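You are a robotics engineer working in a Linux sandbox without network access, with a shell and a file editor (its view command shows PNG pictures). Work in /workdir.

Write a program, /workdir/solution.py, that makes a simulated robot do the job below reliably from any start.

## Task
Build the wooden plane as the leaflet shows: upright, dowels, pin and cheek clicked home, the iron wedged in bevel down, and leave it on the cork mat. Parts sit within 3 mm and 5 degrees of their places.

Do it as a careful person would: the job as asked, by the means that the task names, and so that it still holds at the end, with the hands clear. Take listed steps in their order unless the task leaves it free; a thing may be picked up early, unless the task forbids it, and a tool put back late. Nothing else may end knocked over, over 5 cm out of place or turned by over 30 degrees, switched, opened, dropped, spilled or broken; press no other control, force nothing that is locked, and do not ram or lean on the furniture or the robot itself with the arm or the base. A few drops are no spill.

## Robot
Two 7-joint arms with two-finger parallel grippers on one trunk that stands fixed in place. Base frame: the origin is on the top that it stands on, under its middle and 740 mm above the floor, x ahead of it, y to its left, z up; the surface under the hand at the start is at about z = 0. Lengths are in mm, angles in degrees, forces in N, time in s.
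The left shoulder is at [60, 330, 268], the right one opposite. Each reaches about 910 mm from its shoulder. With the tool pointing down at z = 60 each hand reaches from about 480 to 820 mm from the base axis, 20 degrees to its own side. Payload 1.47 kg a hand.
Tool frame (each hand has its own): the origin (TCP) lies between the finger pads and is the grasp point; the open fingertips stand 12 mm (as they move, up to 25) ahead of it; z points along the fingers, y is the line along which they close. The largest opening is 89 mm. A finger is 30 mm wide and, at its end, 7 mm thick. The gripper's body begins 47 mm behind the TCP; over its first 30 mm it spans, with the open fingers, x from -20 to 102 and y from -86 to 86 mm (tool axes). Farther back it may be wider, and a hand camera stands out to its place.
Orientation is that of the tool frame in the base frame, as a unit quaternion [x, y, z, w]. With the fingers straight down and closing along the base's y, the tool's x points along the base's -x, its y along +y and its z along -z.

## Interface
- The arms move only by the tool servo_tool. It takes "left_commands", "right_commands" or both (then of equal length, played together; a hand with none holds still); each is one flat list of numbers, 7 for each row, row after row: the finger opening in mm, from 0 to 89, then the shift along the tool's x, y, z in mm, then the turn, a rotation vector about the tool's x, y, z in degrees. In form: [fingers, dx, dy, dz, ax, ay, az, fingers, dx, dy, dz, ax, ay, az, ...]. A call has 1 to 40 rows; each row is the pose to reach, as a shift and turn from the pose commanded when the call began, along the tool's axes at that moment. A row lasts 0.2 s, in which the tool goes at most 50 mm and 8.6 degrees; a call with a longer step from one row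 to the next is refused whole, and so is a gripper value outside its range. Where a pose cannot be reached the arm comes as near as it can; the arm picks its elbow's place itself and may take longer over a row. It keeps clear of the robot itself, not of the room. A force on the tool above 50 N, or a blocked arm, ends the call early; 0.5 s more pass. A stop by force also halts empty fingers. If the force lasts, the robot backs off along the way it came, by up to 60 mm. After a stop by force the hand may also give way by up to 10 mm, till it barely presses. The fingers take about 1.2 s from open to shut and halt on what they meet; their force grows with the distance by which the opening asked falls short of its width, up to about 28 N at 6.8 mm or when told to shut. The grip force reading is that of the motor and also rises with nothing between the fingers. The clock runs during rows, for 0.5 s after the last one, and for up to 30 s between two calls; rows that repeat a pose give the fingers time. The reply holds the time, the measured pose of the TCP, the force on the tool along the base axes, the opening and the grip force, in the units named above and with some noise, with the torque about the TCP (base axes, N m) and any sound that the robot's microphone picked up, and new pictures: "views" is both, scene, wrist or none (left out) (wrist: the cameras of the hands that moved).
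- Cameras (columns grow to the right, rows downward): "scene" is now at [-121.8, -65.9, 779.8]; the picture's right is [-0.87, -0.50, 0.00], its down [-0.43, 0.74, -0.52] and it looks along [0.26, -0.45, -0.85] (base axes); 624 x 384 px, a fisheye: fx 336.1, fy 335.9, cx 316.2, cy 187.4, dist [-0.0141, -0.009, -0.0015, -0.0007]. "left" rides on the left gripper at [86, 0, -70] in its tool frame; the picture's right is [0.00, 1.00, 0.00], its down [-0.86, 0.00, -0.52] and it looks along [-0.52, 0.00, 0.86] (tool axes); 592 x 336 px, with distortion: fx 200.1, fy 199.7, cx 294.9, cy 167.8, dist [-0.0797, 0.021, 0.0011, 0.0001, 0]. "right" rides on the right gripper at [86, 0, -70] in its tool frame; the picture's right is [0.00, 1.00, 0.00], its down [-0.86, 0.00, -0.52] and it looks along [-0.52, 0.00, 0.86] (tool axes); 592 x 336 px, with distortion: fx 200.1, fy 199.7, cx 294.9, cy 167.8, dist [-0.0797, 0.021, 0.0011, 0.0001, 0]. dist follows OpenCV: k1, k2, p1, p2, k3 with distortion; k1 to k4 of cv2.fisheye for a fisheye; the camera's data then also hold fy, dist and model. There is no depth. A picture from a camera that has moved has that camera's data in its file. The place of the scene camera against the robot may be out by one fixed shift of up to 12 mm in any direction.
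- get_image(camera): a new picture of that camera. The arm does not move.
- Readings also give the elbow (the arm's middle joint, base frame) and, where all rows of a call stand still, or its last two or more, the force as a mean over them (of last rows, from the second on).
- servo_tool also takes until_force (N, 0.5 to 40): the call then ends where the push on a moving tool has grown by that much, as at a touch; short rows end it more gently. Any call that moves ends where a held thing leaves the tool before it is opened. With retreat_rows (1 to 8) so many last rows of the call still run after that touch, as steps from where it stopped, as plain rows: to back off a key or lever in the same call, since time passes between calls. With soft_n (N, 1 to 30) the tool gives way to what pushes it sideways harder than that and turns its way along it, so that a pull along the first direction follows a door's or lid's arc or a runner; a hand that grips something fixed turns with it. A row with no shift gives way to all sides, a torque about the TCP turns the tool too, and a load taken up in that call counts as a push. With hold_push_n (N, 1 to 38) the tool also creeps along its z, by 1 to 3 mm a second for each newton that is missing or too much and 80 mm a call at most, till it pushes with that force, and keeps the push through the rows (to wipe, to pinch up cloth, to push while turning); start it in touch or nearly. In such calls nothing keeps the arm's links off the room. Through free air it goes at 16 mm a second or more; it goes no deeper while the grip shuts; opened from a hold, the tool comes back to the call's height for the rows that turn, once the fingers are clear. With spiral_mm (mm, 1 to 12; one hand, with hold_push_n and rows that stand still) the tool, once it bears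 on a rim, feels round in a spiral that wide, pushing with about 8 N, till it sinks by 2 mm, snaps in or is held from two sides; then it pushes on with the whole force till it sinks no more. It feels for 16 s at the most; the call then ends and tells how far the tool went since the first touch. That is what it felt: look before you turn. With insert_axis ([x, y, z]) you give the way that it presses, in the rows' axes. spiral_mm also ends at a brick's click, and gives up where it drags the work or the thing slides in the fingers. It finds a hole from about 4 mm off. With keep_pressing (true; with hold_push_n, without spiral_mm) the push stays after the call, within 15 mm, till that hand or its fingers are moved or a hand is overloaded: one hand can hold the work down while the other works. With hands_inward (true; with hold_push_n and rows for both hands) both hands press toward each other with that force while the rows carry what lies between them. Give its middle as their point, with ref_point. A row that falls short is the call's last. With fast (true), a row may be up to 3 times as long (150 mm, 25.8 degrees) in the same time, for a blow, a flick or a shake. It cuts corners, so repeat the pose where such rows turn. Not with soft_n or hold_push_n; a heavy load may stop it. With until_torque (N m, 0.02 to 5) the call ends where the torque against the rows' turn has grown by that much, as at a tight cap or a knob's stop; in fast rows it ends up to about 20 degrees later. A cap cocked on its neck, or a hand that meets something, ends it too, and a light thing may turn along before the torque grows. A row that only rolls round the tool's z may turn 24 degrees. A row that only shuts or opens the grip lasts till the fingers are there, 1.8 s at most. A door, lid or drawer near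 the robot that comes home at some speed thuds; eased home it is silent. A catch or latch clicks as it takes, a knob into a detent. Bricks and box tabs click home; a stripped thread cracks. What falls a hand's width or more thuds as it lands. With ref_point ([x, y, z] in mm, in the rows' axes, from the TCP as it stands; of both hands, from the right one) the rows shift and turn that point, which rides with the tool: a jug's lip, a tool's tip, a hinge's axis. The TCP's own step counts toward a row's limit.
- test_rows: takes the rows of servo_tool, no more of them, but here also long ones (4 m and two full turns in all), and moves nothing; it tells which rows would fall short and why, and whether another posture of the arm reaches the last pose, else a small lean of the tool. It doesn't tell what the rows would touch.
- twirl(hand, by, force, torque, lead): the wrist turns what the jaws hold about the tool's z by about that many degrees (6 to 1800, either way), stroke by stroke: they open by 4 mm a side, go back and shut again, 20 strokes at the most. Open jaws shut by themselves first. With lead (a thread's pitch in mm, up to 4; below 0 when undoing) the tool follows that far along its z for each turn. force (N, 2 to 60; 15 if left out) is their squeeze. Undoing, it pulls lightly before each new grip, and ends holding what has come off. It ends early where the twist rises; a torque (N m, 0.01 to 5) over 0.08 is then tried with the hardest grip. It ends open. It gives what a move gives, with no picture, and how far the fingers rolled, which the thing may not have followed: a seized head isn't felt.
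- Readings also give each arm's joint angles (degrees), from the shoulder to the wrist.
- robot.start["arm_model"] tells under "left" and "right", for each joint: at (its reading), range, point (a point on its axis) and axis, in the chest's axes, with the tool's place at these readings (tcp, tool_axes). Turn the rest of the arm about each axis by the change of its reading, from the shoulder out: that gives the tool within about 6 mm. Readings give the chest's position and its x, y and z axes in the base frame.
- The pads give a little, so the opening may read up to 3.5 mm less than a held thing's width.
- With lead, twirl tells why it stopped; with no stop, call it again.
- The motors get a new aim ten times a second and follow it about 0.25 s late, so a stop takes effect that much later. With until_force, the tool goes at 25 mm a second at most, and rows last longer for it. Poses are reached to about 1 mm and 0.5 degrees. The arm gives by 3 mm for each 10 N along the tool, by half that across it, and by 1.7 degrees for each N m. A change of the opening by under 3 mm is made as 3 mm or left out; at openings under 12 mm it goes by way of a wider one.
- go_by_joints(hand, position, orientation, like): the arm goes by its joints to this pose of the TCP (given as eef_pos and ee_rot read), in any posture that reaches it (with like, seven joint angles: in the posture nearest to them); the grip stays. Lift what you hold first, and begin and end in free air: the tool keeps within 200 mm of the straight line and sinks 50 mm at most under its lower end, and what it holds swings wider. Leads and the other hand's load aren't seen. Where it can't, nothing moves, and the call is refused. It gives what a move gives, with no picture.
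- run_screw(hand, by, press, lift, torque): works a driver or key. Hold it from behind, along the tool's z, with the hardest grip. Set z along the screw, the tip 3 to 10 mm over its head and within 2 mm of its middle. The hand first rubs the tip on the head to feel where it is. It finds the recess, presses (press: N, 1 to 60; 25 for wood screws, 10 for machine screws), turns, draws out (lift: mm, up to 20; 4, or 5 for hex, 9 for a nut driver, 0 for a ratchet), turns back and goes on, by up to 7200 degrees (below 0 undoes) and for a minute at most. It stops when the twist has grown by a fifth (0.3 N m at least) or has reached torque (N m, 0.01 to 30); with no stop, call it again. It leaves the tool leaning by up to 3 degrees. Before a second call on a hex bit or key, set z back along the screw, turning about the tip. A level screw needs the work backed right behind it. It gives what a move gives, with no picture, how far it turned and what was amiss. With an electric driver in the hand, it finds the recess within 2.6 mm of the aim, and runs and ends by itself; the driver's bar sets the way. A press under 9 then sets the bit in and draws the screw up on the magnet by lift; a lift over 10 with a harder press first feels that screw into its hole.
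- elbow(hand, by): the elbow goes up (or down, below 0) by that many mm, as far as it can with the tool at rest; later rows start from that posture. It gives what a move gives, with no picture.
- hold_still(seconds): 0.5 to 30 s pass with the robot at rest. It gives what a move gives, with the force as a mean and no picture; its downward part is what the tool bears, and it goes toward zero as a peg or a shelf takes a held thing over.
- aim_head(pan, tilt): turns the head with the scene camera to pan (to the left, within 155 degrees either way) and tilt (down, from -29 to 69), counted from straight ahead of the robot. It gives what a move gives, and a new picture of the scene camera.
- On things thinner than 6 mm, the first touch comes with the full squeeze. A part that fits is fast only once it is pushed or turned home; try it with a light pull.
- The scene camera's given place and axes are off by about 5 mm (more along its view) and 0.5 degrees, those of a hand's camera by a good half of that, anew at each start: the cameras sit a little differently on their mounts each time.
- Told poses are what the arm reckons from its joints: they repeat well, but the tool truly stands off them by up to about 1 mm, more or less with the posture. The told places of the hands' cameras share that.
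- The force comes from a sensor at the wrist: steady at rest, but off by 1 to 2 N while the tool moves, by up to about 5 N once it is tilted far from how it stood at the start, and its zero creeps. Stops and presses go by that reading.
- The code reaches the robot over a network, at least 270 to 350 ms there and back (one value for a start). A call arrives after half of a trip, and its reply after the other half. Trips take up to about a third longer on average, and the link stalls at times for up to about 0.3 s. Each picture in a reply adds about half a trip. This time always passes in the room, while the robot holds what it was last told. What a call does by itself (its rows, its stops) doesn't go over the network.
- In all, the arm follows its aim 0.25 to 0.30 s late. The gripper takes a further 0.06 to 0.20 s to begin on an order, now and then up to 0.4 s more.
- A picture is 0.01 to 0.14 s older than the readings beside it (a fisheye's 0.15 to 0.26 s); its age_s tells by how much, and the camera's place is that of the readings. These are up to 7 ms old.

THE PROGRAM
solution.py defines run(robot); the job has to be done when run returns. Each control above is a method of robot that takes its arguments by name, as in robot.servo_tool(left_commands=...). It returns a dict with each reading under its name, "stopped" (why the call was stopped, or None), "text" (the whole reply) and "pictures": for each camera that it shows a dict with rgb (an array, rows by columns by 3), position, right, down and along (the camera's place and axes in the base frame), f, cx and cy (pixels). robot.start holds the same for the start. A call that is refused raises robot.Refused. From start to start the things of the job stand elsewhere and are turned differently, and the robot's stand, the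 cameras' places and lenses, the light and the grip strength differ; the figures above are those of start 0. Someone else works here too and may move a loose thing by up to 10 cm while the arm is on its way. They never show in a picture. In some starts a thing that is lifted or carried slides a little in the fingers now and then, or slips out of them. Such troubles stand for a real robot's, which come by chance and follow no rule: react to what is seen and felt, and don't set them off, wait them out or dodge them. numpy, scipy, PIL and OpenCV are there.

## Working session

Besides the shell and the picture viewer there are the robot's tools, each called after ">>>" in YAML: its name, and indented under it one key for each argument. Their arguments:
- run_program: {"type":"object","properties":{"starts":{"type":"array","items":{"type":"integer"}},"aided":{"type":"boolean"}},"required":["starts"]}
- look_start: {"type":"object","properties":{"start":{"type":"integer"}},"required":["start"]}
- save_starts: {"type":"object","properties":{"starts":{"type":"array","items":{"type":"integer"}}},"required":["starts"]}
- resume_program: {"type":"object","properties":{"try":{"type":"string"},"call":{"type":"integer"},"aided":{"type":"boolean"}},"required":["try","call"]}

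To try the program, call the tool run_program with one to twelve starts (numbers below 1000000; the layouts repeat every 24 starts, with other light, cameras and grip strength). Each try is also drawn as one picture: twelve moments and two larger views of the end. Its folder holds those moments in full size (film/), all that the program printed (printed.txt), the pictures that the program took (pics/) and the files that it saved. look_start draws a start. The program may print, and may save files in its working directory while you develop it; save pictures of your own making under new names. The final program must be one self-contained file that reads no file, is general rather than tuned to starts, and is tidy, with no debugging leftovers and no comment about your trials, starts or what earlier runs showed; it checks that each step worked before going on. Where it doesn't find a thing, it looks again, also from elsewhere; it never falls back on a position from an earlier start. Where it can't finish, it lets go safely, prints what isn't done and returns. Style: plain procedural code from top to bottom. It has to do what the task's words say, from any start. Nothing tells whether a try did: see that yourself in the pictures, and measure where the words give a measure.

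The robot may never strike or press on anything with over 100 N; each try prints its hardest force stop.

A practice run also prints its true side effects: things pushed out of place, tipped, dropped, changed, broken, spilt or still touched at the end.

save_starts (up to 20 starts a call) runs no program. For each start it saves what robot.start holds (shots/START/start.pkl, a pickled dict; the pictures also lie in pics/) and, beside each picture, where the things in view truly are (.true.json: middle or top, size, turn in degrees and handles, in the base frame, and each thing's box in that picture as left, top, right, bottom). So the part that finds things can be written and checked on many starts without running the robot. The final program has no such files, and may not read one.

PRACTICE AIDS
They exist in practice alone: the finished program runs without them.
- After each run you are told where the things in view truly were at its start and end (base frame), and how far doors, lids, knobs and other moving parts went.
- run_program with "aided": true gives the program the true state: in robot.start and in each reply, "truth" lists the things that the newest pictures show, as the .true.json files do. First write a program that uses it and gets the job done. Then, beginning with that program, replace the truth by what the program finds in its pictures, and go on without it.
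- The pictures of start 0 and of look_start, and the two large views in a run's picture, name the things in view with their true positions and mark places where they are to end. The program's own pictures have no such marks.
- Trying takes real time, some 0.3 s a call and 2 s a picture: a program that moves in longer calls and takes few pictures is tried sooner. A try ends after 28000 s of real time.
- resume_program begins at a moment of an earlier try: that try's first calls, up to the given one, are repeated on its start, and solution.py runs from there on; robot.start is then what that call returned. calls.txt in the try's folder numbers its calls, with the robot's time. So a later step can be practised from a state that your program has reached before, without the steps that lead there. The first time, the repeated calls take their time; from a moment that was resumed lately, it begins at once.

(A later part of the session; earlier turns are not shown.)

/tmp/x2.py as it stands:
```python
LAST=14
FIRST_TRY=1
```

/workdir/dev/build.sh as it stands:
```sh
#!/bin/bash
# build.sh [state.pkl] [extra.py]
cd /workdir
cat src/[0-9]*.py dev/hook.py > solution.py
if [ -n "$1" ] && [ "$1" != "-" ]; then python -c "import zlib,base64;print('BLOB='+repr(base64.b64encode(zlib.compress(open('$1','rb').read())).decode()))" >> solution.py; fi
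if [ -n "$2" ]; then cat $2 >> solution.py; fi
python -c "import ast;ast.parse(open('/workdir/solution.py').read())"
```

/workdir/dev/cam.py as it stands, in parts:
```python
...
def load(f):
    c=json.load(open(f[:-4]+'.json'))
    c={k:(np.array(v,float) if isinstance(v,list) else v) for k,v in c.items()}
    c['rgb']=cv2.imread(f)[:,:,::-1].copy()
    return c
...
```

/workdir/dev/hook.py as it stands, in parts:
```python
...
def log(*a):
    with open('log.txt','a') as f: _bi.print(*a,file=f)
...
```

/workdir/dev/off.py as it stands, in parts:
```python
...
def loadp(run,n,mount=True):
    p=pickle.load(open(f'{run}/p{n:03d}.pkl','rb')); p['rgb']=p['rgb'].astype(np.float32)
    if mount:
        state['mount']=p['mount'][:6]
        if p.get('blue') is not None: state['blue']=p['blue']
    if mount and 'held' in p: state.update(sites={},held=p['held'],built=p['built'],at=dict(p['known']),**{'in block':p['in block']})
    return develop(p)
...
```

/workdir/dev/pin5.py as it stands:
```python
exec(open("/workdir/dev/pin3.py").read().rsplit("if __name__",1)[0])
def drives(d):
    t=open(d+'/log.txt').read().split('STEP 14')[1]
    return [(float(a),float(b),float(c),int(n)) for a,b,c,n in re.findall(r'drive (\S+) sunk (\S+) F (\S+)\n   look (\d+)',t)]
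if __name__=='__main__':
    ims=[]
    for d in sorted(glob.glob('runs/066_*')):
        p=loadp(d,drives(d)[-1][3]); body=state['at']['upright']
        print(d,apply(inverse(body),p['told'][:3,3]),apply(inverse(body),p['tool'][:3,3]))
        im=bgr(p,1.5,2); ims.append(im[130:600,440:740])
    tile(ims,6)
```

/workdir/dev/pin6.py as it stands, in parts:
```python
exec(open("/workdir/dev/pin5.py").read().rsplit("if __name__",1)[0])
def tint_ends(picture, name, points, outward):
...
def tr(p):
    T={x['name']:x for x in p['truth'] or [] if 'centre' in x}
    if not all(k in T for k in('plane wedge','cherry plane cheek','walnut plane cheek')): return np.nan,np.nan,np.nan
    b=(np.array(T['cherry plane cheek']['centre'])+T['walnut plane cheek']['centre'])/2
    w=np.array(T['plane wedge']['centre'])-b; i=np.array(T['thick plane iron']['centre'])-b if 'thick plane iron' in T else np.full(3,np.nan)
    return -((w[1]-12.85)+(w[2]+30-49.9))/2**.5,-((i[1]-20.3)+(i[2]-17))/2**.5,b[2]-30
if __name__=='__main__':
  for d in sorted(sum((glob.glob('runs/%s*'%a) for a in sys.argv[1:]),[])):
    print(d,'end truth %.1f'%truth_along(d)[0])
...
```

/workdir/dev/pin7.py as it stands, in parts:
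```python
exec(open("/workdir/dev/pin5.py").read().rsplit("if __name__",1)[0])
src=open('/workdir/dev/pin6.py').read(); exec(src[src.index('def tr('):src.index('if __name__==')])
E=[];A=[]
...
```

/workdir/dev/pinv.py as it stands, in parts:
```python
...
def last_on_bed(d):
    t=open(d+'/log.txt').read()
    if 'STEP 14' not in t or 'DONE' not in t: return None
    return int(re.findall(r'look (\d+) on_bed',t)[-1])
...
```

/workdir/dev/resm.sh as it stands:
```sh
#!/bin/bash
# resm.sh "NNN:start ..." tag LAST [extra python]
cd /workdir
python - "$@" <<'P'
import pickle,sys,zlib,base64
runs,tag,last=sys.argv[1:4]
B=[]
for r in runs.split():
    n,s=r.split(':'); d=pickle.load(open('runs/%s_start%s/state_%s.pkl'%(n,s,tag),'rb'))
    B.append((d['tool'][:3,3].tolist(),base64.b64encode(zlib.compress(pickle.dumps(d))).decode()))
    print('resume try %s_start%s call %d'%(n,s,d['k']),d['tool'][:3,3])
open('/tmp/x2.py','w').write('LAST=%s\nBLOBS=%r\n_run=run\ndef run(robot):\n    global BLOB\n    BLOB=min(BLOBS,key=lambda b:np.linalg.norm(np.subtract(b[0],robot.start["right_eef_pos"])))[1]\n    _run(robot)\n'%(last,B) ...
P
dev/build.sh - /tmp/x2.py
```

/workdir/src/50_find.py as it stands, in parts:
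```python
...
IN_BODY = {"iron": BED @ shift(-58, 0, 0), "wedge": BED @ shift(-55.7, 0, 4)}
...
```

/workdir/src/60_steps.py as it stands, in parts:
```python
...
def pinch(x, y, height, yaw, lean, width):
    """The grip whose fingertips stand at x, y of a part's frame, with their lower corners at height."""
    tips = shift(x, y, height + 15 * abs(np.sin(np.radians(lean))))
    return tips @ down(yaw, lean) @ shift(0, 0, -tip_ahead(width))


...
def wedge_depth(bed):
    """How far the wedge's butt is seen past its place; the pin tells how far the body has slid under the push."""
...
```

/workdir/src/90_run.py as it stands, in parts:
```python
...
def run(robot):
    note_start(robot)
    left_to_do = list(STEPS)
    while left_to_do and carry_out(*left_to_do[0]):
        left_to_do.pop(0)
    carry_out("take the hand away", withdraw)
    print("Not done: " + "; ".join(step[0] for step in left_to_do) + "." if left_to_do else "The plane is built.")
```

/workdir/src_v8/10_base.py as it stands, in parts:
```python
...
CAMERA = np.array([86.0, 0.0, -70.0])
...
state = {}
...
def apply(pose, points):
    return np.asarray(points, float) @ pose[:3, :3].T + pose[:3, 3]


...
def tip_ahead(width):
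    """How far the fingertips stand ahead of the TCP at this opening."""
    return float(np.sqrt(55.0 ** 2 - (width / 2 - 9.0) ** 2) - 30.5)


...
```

>>> resume_program:
  try: "067_start234"
  call: 361
  aided: true

```text
start 234: the program ran to its end; ended at 1749 s after 464 calls; force stops 0; side effects: none; picture: runs/069_start234/film.png
truly, at the start (base frame, mm): cork mat top [165.0, -330.0, 4.0], turned -90.0 degrees; cherry plane cheek middle [217.0, -320.0, 9.0], turned -86.0 degrees; heel block middle [145.0, -77.0, 20.0], turned -97.0 degrees; toe block middle [4.0, -153.0, 20.0], turned -106.0 degrees; thick plane iron middle [266.0, -576.0, 18.0], turned -67.0 degrees; plane wedge middle [202.0, -604.0, 21.0], turned -67.0 degrees; plane dowel middle [238.0, -40.0, 36.0], turned -83.0 degrees; plane dowel middle [242.0, -74.0, 36.0], turned -83.0 degrees; plane dowel middle [250.0, -141.0, 36.0], turned -83.0 degrees; plane dowel middle [255.0, -175.0, 36.0], turned -83.0 degrees; brass cross pin middle [246.0, -107.0, 36.0], turned -83.0 degrees; walnut plane cheek middle [64.0, -616.0, 5.0], turned -72.0 degrees; wooden plane leaflet middle [476.0, -197.0, 133.0], turned -87.0 degrees; dowel block middle [246.0, -107.0, 12.0], turned -83.0 degrees; ribbed rest middle [234.0, -590.0, 8.0], turned -67.0 degrees; raised panel middle [225.0, 108.0, 9.0], turned -90.0 degrees
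truly, at the end (base frame, mm): cork mat top [165.0, -330.0, 4.0], turned -90.0 degrees; cherry plane cheek middle [268.0, -347.0, 30.0], turned -89.0 degrees; heel block middle [243.0, -309.0, 30.0], turned -89.0 degrees; toe block middle [244.0, -408.0, 30.0], turned -89.0 degrees; thick plane iron middle [169.0, -159.0, 2.0], turned -163.0 degrees; plane wedge middle [151.0, -154.0, 9.0], turned 164.0 degrees; plane dowel middle [241.0, -275.0, 28.0], turned -89.0 degrees; plane dowel middle [242.0, -321.0, 20.0], turned -89.0 degrees; plane dowel middle [243.0, -401.0, 18.0], turned 91.0 degrees; plane dowel middle [243.0, -423.0, 34.0], turned 91.0 degrees; brass cross pin middle [242.0, -354.0, 39.0], turned -89.0 degrees; walnut plane cheek middle [219.0, -347.0, 30.0], turned -89.0 degrees; dowel block middle [250.0, -108.0, 12.0], turned -82.0 degrees; turned door knob middle [65.0, 86.0, 32.0], turned -90.0 degrees; raised panel middle [225.0, 108.0, 9.0], turned -90.0 degrees; peg block middle [65.0, 145.0, 13.0], turned -90.0 degrees
```

```bash
cd /workdir && for d in runs/068_start227 runs/069_start234; do echo == $d; grep -E 'STEP|SETBACK|FAILED|CHECK|DROPPED|DEPTH|drive |Error' $d/log.txt | cut -c1-150 | head -24; done; head -40 runs/068_start227/log.txt | cut -c1-170
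```

```text
== runs/068_start227
==== STEP 14 drive in the wedge
==== SETBACK the part has slid in the fingers
   CHECK wedge [0. 0. 0.] 0.00
==== SETBACK the part has slid in the fingers
   CHECK wedge [ 0. -0.  0.] 0.00
==== SETBACK the fingers met something on their way down
   CHECK wedge [ 0. -0.  0.] 0.00
==== SETBACK there is no room for the fingers at the fallen part
   CHECK wedge [0. 0. 0.] 0.00
==== SETBACK the fingers met something on their way down
   CHECK wedge [0. 0. 0.] 0.00
==== SETBACK the wedge was not found within reach
   CHECK wedge [0. 0. 0.] 0.00
==== SETBACK the part has slid in the fingers
   CHECK wedge [0. 0. 0.] 0.00
==== SETBACK there is no room for the fingers at the fallen part
==== FAILED Traceback (most recent call last):
== runs/069_start234
==== STEP 14 drive in the wedge
   CHECK wedge [1.72 0.68 0.  ] 0.54
   drive 0.7 sunk 0.0 F 4.1
   drive 1.5 sunk 0.1 F 3.8
   drive 2.3 sunk 1.3 F 6.2
   drive 3.1 sunk 1.8 F 8.8
   DEPTH -8.0 slid 9.2
   drive 3.9 sunk 1.8 F 8.0
   DEPTH -8.0 slid 9.4
   drive 4.7 sunk 2.0 F 13.2
   DEPTH -7.7 slid 9.3
   drive 5.5 sunk 1.9 F 17.4
   DEPTH -7.8 slid 9.5
   drive 6.3 sunk 1.9 F 17.5
   DEPTH -7.8 slid 9.5
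   drive 7.1 sunk 1.9 F 21.9
   DEPTH -7.7 slid 9.5
   drive 7.9 sunk 1.9 F 26.3
   CHECK wedge [ 4.36  1.48 -0.  ] 0.50
==== SETBACK it is not seen in the body
   CHECK wedge [2.3  0.51 0.  ] 0.50
   CHECK wedge [-0. -0. -0.] 0.00
==== SETBACK it is not seen in the body
   CHECK wedge [ 0. -0.  0.] 0.00
==== STEP 14 drive in the wedge
   costs [0.]
353 test right hand would fall short: row 1 (row 1: joint 2, 4 at its end (1 is at the shoulder); short by 94.0 mm and 148.0 degrees; another posture of the arm reaches t
354 travel<hover_over<search  t696 [251.8, -309.4, 136.2] F [-0.3, 0.0, -0.1] w 88.8 q -15 -58 58 166 14 69 102  
   look 59 search<locate
   spot upright [ 255.15 -336.11    4.  ] -89.75 share 0.34
   found upright [ 255.15 -336.11    4.  ] -89.75 ERR [ 3.65 -5.  ] 0.3
   costs [42.38  4.6   7.76 19.7 ]
357 test right hand would fall short: row 1 (row 1: joint 2, 4 at its end (1 is at the shoulder); short by 180.0 mm and 130.0 degrees; another posture of the arm reaches 
358 test right hand would fall short: row 1 (row 1: the arm would meet the robot's body; short by 1.0 mm and 5.0 degrees; another posture of the arm reaches the last pose
359 travel<hover_over<search  t706 [160.6, -514.8, 122.5] F [-0.6, 0.0, -0.1] w 88.8 q -15 -69 -49 170 -47 75 -110  
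360 travel<hover_over<search  t708 [162.0, -516.7, 120.4] F [-0.8, -0.2, 0.1] w 88.8 q -15 -68 -50 170 -47 75 -110  
   look 60 search<locate
   spot wedge [ 186.76 -550.73   16.  ] -87.43 share 0.71
   found wedge [ 186.76 -550.73   16.  ] -87.43 ERR [-4.24  3.27] -0.4
   costs [19.18  3.88  7.77  8.6 ]
365 travel<hover_over<search  t712 [185.8, -521.4, 120.9] F [-0.7, -0.1, 0.3] w 88.8 q -8 -63 -51 167 -47 71 -111  
   look 61 search<locate
   spot wedge [ 186.94 -550.75   16.  ] -87.00 share 0.61
   found wedge [ 186.94 -550.75   16.  ] -87.00 ERR [-4.06  3.25] 0.0
368 move<grasp<feed_blade  t714 [185.1, -520.5, 95.9] F [-0.7, 0.2, 0.0] w 54.0 q -8 -60 -56 169 -52 66 -110  
369 feel<grasp<feed_blade {'until_force': 8} t719 [185.2, -520.7, 40.9] F [-0.7, -0.3, -0.1] w 54.0 q -3 -49 -71 171 -65 52 -106  
370 set_fingers<grasp<feed_blade  t721 [185.3, -520.8, 41.0] F [-0.6, -0.2, 0.3] w 38.1 q -3 -49 -71 171 -65 52 -106  
371 move<feed_blade<fit_blade  t723 [185.1, -520.5, 50.8] F [-0.5, -0.2, -0.3] w 38.1 q -5 -51 -68 171 -62 55 -107  
372 move<feed_blade<fit_blade  t725 [184.4, -521.2, 146.4] F [-0.9, 0.0, -0.4] w 38.1 q -7 -66 -47 165 -43 76 -111  
373 travel<feed_blade<fit_blade  t729 [255.0, -272.3, 176.4] F [-0.8, -0.2, -0.5] w 38.1 q 18 -65 -51 171 -1 68 -96  
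375 move<feed_blade<fit_blade  t732 [254.9, -272.3, 131.7] F [-0.7, -0.1, -0.2] w 38.1 q 19 -58 -59 174 -4 60 -102  
   look 62 feed_blade<fit_blade
   WATCH plane wedge [254.0, -283.0, 94.0] rel [ -0.9 -10.7 -37.7] yaw -91 tilt 50 z [53.0, 134.0]
377 feel<feed<feed_blade {'until_force': 5} t734 [255.3, -275.2, 129.4] F [-0.7, -0.2, 0.8] w 38.1 q 19 -57 -59 174 -4 60 -102 TOUCH 
==== SETBACK the part has slid in the fingers
   look 63 run<run
   ALL cherry plane cheek [276.0, -331.0, 30.0] yaw -90 tilt 90 z [4.0, 56.0] | heel block [251.0, -293.0, 30.0] yaw -90 tilt 90 z [4.0, 56.0] | toe block [252.0, -393.0,
== dump set14_0 after call 378
379 clear_hand  t736 [254.5, -274.5, 173.0] F [-0.6, -0.2, -0.2] w 38.1 q 18 -64 -52 171 -1 68 -96  
380 travel<clear_hand  t740 [184.3, -520.1, 125.9] F [-0.8, 0.0, -0.3] w 38.1 q -7 -65 -51 167 -48 74 -110  
381 move<clear_hand  t742 [183.8, -520.1, 71.0] F [-0.5, -0.3, -0.1] w 38.1 q -7 -57 -63 171 -59 61 -108  
382 feel<clear_hand {'until_force': 5} t745 [184.5, -520.5, 41.0] F [-0.2, -0.1, 1.2] w 38.1 q -3 -51 -72 171 -66 54 -105 TOUCH 
383 release<clear_hand  t747 [183.4, -519.9, 40.9] F [-0.5, -0.1, 0.6] w 38.1 q -3 -51 -72 171 -66 54 -106  
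384 set_fingers<release<clear_hand  t749 [183.4, -519.9, 40.9] F [-0.4, -0.2, 0.2] w 54.0 q -3 -51 -72 171 -66 54 -106  
```

```bash
cd /workdir && head -3 runs/069_start234/log.txt | cut -c1-80; python - <<'E'
s=open('dev/resm.sh').read()
s=s.replace("B.append((d['tool'][:3,3].tolist(),","B.append((d['survey'][0]['lens'].tolist(),").replace(""",d['tool'][:3,3])""",""",d['survey'][0]['lens'])""")
s=s.replace("""BLOB=min(BLOBS,key=lambda b:np.linalg.norm(np.subtract(b[0],robot.start["right_eef_pos"])))[1]""","""p=robot.get_image(camera="right")["pictures"]["right"]\\n    BLOB=min(BLOBS,key=lambda b:np.linalg.norm(np.subtract(b[0],[p["f"],p["fy"],p["cx"],p["cy"]])))[1]""")
open('dev/resm.sh','w').write(s)
E
dev/resm.sh "067:227 067:231 067:234 067:142" 13 14 'LIFT,D0=1.0,2.0'; tail -c 400 solution.py
```

```text
==== STEP 14 drive in the wedge
   costs [0.]
347 test right hand would fall short: row 1 (row 1: joint 2, 4 at its end (1 is 
resume try 067_start227 call 346 [200.1 199.7 294.9 167.8]
resume try 067_start231 call 335 [200.1 199.7 294.9 167.8]
resume try 067_start234 call 361 [200.1 199.7 294.9 167.8]
resume try 067_start142 call 352 [200.1 199.7 294.9 167.8]
8zafxmQ6xw+zq6pBO2v+YN/9fuTn0q5/x31/NDGkXob9xFzvMLvaN/3K/rf/Kb//ScuTf9+x89HnwyMqvt/z+jsjgoUutf/anp5oHvxyPdlWDXY0NJc5w979aSOKvwEJK9wdx761anf12y+Inf3HL6uH/Cwtt5Mc=')]
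_run=run
def run(robot):
    global BLOB
    p=robot.get_image(camera="right")["pictures"]["right"]
    BLOB=min(BLOBS,key=lambda b:np.linalg.norm(np.subtract(b[0],[p["f"],p["fy"],p["cx"],p["cy"]])))[1]
    _run(robot)
LIFT,D0=1.0,2.0
```

```bash
cd /workdir && cat > dev/resm.sh <<'E'
#!/bin/bash
# resm.sh "NNN:start ..." tag LAST [extra python]
cd /workdir
python - "$@" <<'P'
import pickle,sys,zlib,base64,re
runs,tag,last=sys.argv[1:4]
B=[]
for r in runs.split():
    n,s=r.split(':'); d=pickle.load(open('runs/%s_start%s/state_%s.pkl'%(n,s,tag),'rb'))
    t=int(re.findall(r' t(\d+) \[',open('runs/%s_start%s/log.txt'%(n,s)).read().split('== dump '+tag)[0])[-1])
    B.append((t,base64.b64encode(zlib.compress(pickle.dumps(d))).decode()))
    print('resume try %s_start%s call %d'%(n,s,d['k']),'t',t)
open('/tmp/x2.py','w').write('LAST=%s\nBLOBS=%r\n_run=run\ndef run(robot):\n    global BLOB\n    t,BLOB=min(BLOBS,key=lambda b:abs(b[0]-robot.start["time"]))\n    assert abs(t-robot.start["time"])<3,robot.start["time"]\n    _run(robot)\n'%(last,B)+'\n'.join(sys.argv[4:])+'\n')
P
dev/build.sh - /tmp/x2.py
E
dev/resm.sh "067:227 067:231 067:234 067:142" 13 14 'LIFT,D0=1.0,2.0;TRIES=1'
```

```text
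resume try 067_start227 call 346 t 686
resume try 067_start231 call 335 t 641
resume try 067_start234 call 361 t 725
resume try 067_start142 call 352 t 710
```

>>> resume_program:
  try: "067_start227"
  call: 346
  aided: true

```text
start 227: the program ran to its end; ended at 805 s after 69 calls; force stops 0; side effects: none; picture: runs/070_start227/film.png
truly, at the start (base frame, mm): cork mat top [165.0, -330.0, 4.0], turned -90.0 degrees; cherry plane cheek middle [186.0, -331.0, 9.0], turned -88.0 degrees; heel block middle [166.0, -93.0, 20.0], turned -108.0 degrees; toe block middle [74.0, -80.0, 20.0], turned -77.0 degrees; thick plane iron middle [261.0, -550.0, 18.0], turned -87.0 degrees; plane wedge middle [191.0, -554.0, 21.0], turned -87.0 degrees; plane dowel middle [305.0, -45.0, 36.0], turned -94.0 degrees; plane dowel middle [303.0, -79.0, 36.0], turned -94.0 degrees; plane dowel middle [298.0, -147.0, 36.0], turned -94.0 degrees; plane dowel middle [296.0, -181.0, 36.0], turned -94.0 degrees; brass cross pin middle [301.0, -113.0, 36.0], turned -94.0 degrees; walnut plane cheek middle [57.0, -589.0, 5.0], turned -71.0 degrees; ribbed rest middle [226.0, -552.0, 8.0], turned -87.0 degrees; dowel block middle [301.0, -113.0, 12.0], turned -94.0 degrees; wooden plane leaflet middle [475.0, -302.0, 133.0], turned -98.0 degrees; raised panel middle [225.0, 108.0, 9.0], turned -90.0 degrees
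truly, at the end (base frame, mm): cork mat top [165.0, -330.0, 4.0], turned -90.0 degrees; cherry plane cheek middle [276.0, -333.0, 30.0], turned -89.0 degrees; heel block middle [251.0, -295.0, 30.0], turned -89.0 degrees; toe block middle [252.0, -394.0, 30.0], turned -89.0 degrees; thick plane iron middle [250.0, -313.0, 47.0], turned -89.0 degrees; plane wedge middle [251.0, -322.0, 48.0], turned -89.0 degrees; brass cross pin middle [250.0, -340.0, 39.0], turned -89.0 degrees; walnut plane cheek middle [227.0, -334.0, 30.0], turned -89.0 degrees; wooden plane leaflet middle [475.0, -302.0, 133.0], turned -98.0 degrees; dowel block middle [299.0, -113.0, 12.0], turned -93.0 degrees; ribbed rest middle [226.0, -552.0, 8.0], turned -87.0 degrees; panelled door leaflet middle [479.0, 420.0, 133.0], turned -90.0 degrees; raised panel middle [225.0, 200.0, 9.0], turned -90.0 degrees; raised panel middle [225.0, 108.0, 9.0], turned -90.0 degrees
```

>>> resume_program:
  try: "067_start234"
  call: 361
  aided: true

```text
start 234: the program ran to its end; ended at 847 s after 75 calls; force stops 0; side effects: none; picture: runs/071_start234/film.png
truly, at the start (base frame, mm): cork mat top [165.0, -330.0, 4.0], turned -90.0 degrees; cherry plane cheek middle [217.0, -320.0, 9.0], turned -86.0 degrees; heel block middle [145.0, -77.0, 20.0], turned -97.0 degrees; toe block middle [4.0, -153.0, 20.0], turned -106.0 degrees; thick plane iron middle [266.0, -576.0, 18.0], turned -67.0 degrees; plane wedge middle [202.0, -604.0, 21.0], turned -67.0 degrees; plane dowel middle [238.0, -40.0, 36.0], turned -83.0 degrees; plane dowel middle [242.0, -74.0, 36.0], turned -83.0 degrees; plane dowel middle [250.0, -141.0, 36.0], turned -83.0 degrees; plane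 dowel middle [255.0, -175.0, 36.0], turned -83.0 degrees; brass cross pin middle [246.0, -107.0, 36.0], turned -83.0 degrees; walnut plane cheek middle [64.0, -616.0, 5.0], turned -72.0 degrees; wooden plane leaflet middle [476.0, -197.0, 133.0], turned -87.0 degrees; dowel block middle [246.0, -107.0, 12.0], turned -83.0 degrees; ribbed rest middle [234.0, -590.0, 8.0], turned -67.0 degrees; raised panel middle [225.0, 108.0, 9.0], turned -90.0 degrees
truly, at the end (base frame, mm): cork mat top [165.0, -330.0, 4.0], turned -90.0 degrees; cherry plane cheek middle [279.0, -334.0, 30.0], turned -90.0 degrees; heel block middle [254.0, -296.0, 30.0], turned -90.0 degrees; toe block middle [255.0, -395.0, 30.0], turned -90.0 degrees; thick plane iron middle [254.0, -314.0, 47.0], turned -90.0 degrees; plane wedge middle [255.0, -323.0, 48.0], turned -90.0 degrees; brass cross pin middle [253.0, -341.0, 39.0], turned -89.0 degrees; walnut plane cheek middle [230.0, -334.0, 31.0], turned -90.0 degrees; wooden plane leaflet middle [476.0, -197.0, 133.0], turned -87.0 degrees; dowel block middle [244.0, -108.0, 12.0], turned -83.0 degrees; ribbed rest middle [234.0, -590.0, 8.0], turned -67.0 degrees; panelled door leaflet middle [479.0, 420.0, 133.0], turned -90.0 degrees; raised panel middle [225.0, 200.0, 9.0], turned -90.0 degrees; raised panel middle [225.0, 108.0, 9.0], turned -90.0 degrees
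```

```bash
cd /workdir; cat > dev/dv.py <<'E'
exec(open("/workdir/dev/pin5.py").read().rsplit("if __name__",1)[0])
src=open('/workdir/dev/pin6.py').read(); exec(src[src.index('def tr('):src.index('if __name__==')])
for d in sorted(sum((glob.glob('runs/%s*'%a) for a in sys.argv[1:]),[])):
    t=open(d+'/log.txt').read().split('STEP 14')[1]
    R=re.findall(r'drive_home<fit_blade  t\d+ \[.*?\] F \[(.*?)\].*\n   drive (\S+) sunk (\S+) F \S+\n   look (\d+)',t)
    o=[]
    for f,a,s,n in R:
        f=np.array(eval(f)); p=loadp(d,int(n)); look=lambda:p; L=[]; log=lambda x:L.append(x)
        m=wedge_depth(state['at']['upright']@IN_BODY['wedge']); T={x['name']:x for x in p['truth']}
        o.append('%s: F%d/%d m%.1f dx%s w%.1f/%d i%.1f/%d b%.1f'%(a,round((f[1]+f[2])*.707),round((f[2]-f[1])*.707),m,L[0].split()[-1],tr(p)[0],T['plane wedge']['tilt'],tr(p)[1],T.get('thick plane iron',{'tilt':0})['tilt'],tr(p)[2]))
    print(d[5:],re.findall(r'SETBACK.*|CHECK wedge \S+',t),'end',np.array(tr(loadp(d,last_on_bed(d))))); print('   '+' | '.join(o))
E
python dev/dv.py 070 071
```

```text
070_start227 ['CHECK wedge [-6.71', 'CHECK wedge ['] end [ 2.3  -0.14  0.  ]
   -6.3: F1/3 m-4.4 dx2.4 w-6.5/54 i1.6/44 b0.5 | -5.5: F3/2 m-4.2 dx2.9 w-6.2/54 i1.3/44 b0.0 | -4.7: F4/3 m-4.0 dx3.1 w-5.8/54 i0.9/45 b0.0 | -3.9: F2/2 m-3.1 dx3.0 w-5.1/53 i0.2/45 b0.0 | -3.1: F2/2 m-2.7 dx3.0 w-4.4/53 i0.2/45 b0.0 | -2.3: F2/2 m-2.7 dx3.0 w-3.0/52 i0.2/45 b0.0 | -1.5: F3/3 m-2.2 dx3.2 w-3.0/52 i0.2/45 b0.0 | -0.7: F3/3 m-1.9 dx3.0 w-2.3/52 i0.2/45 b0.0 | 0.1: F2/3 m-1.6 dx3.0 w-1.6/51 i0.2/45 b0.0 | 0.9: F1/1 m-0.8 dx2.9 w-0.2/51 i0.2/45 b0.0 | 1.7: F2/2 m-0.1 dx3.0 w1.2/51 i0.2/45 b0.0 | 2.5: F3/3 m-0.0 dx3.3 w0.9/51 i-0.1/45 b0.0 | 3.3: F6/5 m0.8 dx3.1 w0.9/51 i-0.1/45 b0.0 | 4.1: F7/5 m1.4 dx3.0 w2.3/51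 i-0.1/45 b0.0
071_start234 ['CHECK wedge [-7.69', 'CHECK wedge [5.77'] end [3.01 0.57 0.5 ]
   -7.6: F0/2 m-0.6 dx2.2 w-6.5/55 i0.2/45 b0.0 | -6.8: F2/2 m-1.0 dx2.3 w-5.8/54 i0.2/45 b0.0 | -6.0: F2/2 m-1.1 dx2.6 w-5.8/54 i0.2/45 b0.0 | -5.2: F3/3 m-0.6 dx2.3 w-5.1/54 i0.2/45 b0.0 | -4.4: F3/2 m-1.0 dx2.6 w-5.1/53 i0.2/45 b0.0 | -3.6: F3/2 m-0.6 dx2.9 w-3.7/53 i0.2/45 b0.0 | -2.8: F3/2 m-0.1 dx2.6 w-3.0/53 i0.2/45 b0.0 | -2.0: F4/2 m0.1 dx2.8 w-2.3/52 i0.2/45 b0.0 | -1.2: F4/1 m0.4 dx2.7 w-1.6/52 i0.2/45 b0.0 | -0.4: F3/2 m0.7 dx2.9 w-0.9/52 i0.2/45 b0.0 | 0.4: F4/1 m1.1 dx2.6 w-0.2/51 i0.2/45 b0.0 | 1.2: F3/2 m1.2 dx2.6 w0.5/51 i0.2/45 b0.0 | 2.0: F3/2 m1.2 dx2.8 w1.2/51 i0.2/45 b0.0 | 2.8: F5/4 m1.7 dx2.8 w1.2/51 i0.2/45 b0.0 | 3.6: F6/5 m2.5 dx2.6 w2.3/51 i-0.1/45 b0.0 | 4.4: F9/7 m2.8 dx2.7 w2.3/51 i-0.1/45 b0.0
```

```bash
cd /workdir && for d in runs/0[3-7]*_start*; do [ -f $d/log.txt ] && awk '/STEP 13/,0' $d/log.txt | grep -E "drive_home|feed_blade" | grep -o "'heard'.*" ; done | sort | uniq -c; python - <<'E'
exec(open('/workdir/dev/off.py').read())
for g in [(180,-15),(0,0),(0,-15),(0,10)]:
    t=IN_BODY['wedge']@pinch(-30,0,1,*g,38)
    print(g,'cam',apply(t,CAMERA),'tips',apply(t,[[x,19,tip_ahead(38)] for x in(-15,15)]).ravel())
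for g in [pinch(-45, 0, -3.5, 180, -15, 38), pinch(-53, 0, -3, 0, 0, 38), pinch(-53, 0, -5, 0, -15, 38)]:
    t=IN_BODY['iron']@g
    print('iron tips',apply(t,[[x,19,tip_ahead(38)] for x in(-15,15)]).ravel())
E
ls start0 start0/pics shots/0 shots/0/pics
```

```text
      1 'heard': 'thud', 'stops so far': 1}
      2 'heard': 'thud'}
(180, -15) cam [ 86.95  -0.   104.93] tips [-47.31 -19.    74.38 -21.33 -19.    59.38]
(0, 0) cam [-31.7    0.   191.12] tips [-26.46  19.    53.53 -47.67  19.    74.74]
(0, -15) cam [  3.73   0.   188.15] tips [-26.82  19.    53.89 -41.82  19.    79.87]
(0, 10) cam [-51.99   0.   191.96] tips [-22.93  19.    57.37 -47.51  19.    74.58]
iron tips [-65.55 -19.    80.6  -39.57 -19.    65.6 ]
iron tips [-50.    19.    65.76 -71.22  19.    86.97]
iron tips [-51.78  19.    64.71 -66.78  19.    90.69]
shots/0:
pics
start.pkl

shots/0/pics:
000_left.json
000_left.png
000_left.true.json
000_right.json
000_right.png
000_right.true.json
000_scene.json
000_scene.png
000_scene.true.json

start0:
pics

start0/pics:
000_left.json
000_left.png
000_right.json
000_right.png
000_scene.json
000_scene.png
```

```bash
cd /workdir; ls; ls src dev; wc -l src/*; diff src/60_steps* src_v8/60_steps*; diff src/50_find* src_v8/50_find*
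```

```text
dev
lay.py
pics
runs
shots
solution.py
src
src_old
src_v2
src_v3
src_v4_pre
src_v5
src_v6
src_v7
src_v8
start0
dev:
bodyerr.py
bodyfit.py
build.sh
cam.py
dv.py
ev.py
ev.sh
fdir.py
feeds.py
final.sh
hook.py
inject.py
irons.py
kin.py
lg.py
lib0.py
mont.py
off.py
pin2.py
pin3.py
pin4.py
pin5.py
pin6.py
pin7.py
pinv.py
play.py
pm.py
res.sh
resm.sh
rods.py
shares.py
slides.py
sum.py
upr.py
wedges.py

src:
10_base.py
20_cam.py
30_holes.py
40_outline.py
50_find.py
55_rod.py
57_loose.py
60_steps.py
90_run.py
  364 src/10_base.py
   97 src/20_cam.py
   93 src/30_holes.py
  108 src/40_outline.py
  226 src/50_find.py
  123 src/55_rod.py
   73 src/57_loose.py
  571 src/60_steps.py
   39 src/90_run.py
 1694 total
422,439d421
< def tint_ends(picture, name, pose):
<     """How far along a pose's x, from its y axis, the named thing's tint ends."""
<     near, far = (project(picture, apply(pose, [(x, y, 0) for y in range(-10, 11, 2)])) for x in (0, 1))
<     scale = np.linalg.norm(far - near, axis=1)
<     offsets = edges_near(picture, likeness(picture, name), near, (far - near) / scale[:, None], 14)[0]
<     return float(np.median(offsets / scale))
< 
< 
< def wedge_depth(bed):
<     """How far the wedge's butt is seen past its place; the pin tells how far the body has slid under the push."""
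<     picture, pin = look(), bed @ inverse(IN_BODY["wedge"]) @ shift(HOLES[4, 0], 0, HOLES[4, 1])
<     x, _, z = apply(inverse(pin), picture["told"][:3, 3])
<     slid = tint_ends(picture, "pin", pin @ shift(4 * np.hypot(x, z) / z, 0, 0))
<     depth = -tint_ends(picture, "wedge", shift(*pin[:3, 0] * slid) @ bed @ flat(-45, 0, 0, 180))
<     log("   DEPTH %.1f slid %.1f" % (depth, slid))
<     return depth
< 
< 
441,445c423
<     """Pushes the held iron down to the mat, or the held wedge in till it is tight; past its place, more gently.
< 
<     A loose iron slides forward on the mat and off the foot of the bed. So the wedge that lay on it is first
<     rocked up against the pin, till its tip has levered the iron back, and comes down flat as it goes in.
<     """
---
>     """Pushes the held iron down to the mat, or the held wedge in till it is tight; past its place, more gently."""
449,456c427,431
<     grip = shift(-12, 0, 0) @ turn(y=2) @ shift(12, 0, 0) @ grip
<     for depth in np.arange((inverse(bed) @ state["aim"] @ inverse(grip))[0, 3], 16, 0.8):
<         tip = bed @ shift(45 + depth, 0, LIFT - 0.5 * max(depth - D0, 0)) @ turn(y=0.45 * max(D0 - depth, 0))
<         follow(between(state["aim"], tip @ shift(-45, 0, 0) @ grip, 1.5, 1.5))
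<         force = np.linalg.norm(state["force"])
<         log("   drive %.1f sunk %.1f F %.1f" % (depth, (bed @ grip)[2, 3] - state["tool"][2, 3], force))
<         look(); watch()
<         if force > 26 or (force > 8 and wedge_depth(bed) > 0.4):
---
>     for depth in np.arange((inverse(bed) @ state["aim"] @ inverse(grip))[0, 3] + 1.25, 16, 1.25):
>         follow([bed @ shift(depth, 0, -0.2 - 0.2 * depth) @ grip])
>         sunk = (bed @ grip)[2, 3] - state["tool"][2, 3]
>         log("   drive %.1f sunk %.1f F %.1f" % (depth, sunk, np.linalg.norm(state["force"])))
>         if np.linalg.norm(state["force"]) > (26 if sunk < 1.5 else 10):
469,477d443
< def leave_on_bed(name, bed):
<     """Lets go of a blade in the throat and gives its pose there."""
<     release(raised(state["tool"] @ shift(0, 0, -30), 40))
<     seen = on_bed(name, bed)
<     if seen is None:
<         raise Setback("it is not seen in the body")
<     return seen
< 
< 
480c446
<     mouth, near, lift = (71.5, -18, 1.2) if name == "iron" else (56.3, -9, 0.5)
---
>     mouth, near = (71.5, -18) if name == "iron" else (56.3, -4)
497,499c463
<     feel(bed @ shift(near, 0, lift) @ grip, 8, 2)
<     if name == "iron":
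<         drive_home(name, bed, grip)
---
>     feel(bed @ shift(near, 0, 1.2) @ grip, 8, 2)
504,507c468
<     """Slides the iron down the bed to the sole, or drives the wedge in between the iron and the pin.
< 
<     The wedge is gripped anew in the throat, since it may have slid in the fingers on its way there.
<     """
---
>     """Slides the iron down the bed to the sole, or drives the wedge in between the iron and the pin."""
508a470
>         in_body = BED @ shift(-58, 0, 0)
510a473
>         in_body = BED @ shift(-55.7, 0, 4)
512c475
<     bed, seen = locate("upright", [shift(-20, 0, 42) @ down(180, -35)], height=90)[0] @ IN_BODY[name], None
---
>     bed, seen = locate("upright", [shift(-20, 0, 42) @ down(180, -35)], height=90)[0] @ in_body, None
521,523d483
<     if seen is None:
<         bed, grip = feed_blade(name, grips, bed)
<         seen = leave_on_bed(name, bed)
525c485,487
<         if name == "wedge" or (inverse(bed) @ seen)[0, 3] < -4:
---
>         if seen is None:
>             bed, grip = feed_blade(name, grips, bed)
>         else:
528,531c490,496
<             drive_home(name, bed, grip)
<             seen = leave_on_bed(name, bed)
<         if (inverse(bed) @ seen)[0, 3] > -4 and (name == "iron" or wedge_depth(bed) > -3):
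<             state["built"].append((name, apply(inverse(STAND) @ IN_BODY[name], BLADES[name])))
---
>         drive_home(name, bed, grip)
>         release(raised(state["tool"] @ shift(0, 0, -30), 40))
>         seen = on_bed(name, bed)
>         if seen is None:
>             raise Setback("it is not seen in the body")
>         if (inverse(bed) @ seen)[0, 3] > -4:
>             state["built"].append((name, apply(inverse(STAND) @ in_body, BLADES[name])))
7d6
< IN_BODY = {"iron": BED @ shift(-58, 0, 0), "wedge": BED @ shift(-55.7, 0, 4)}
```

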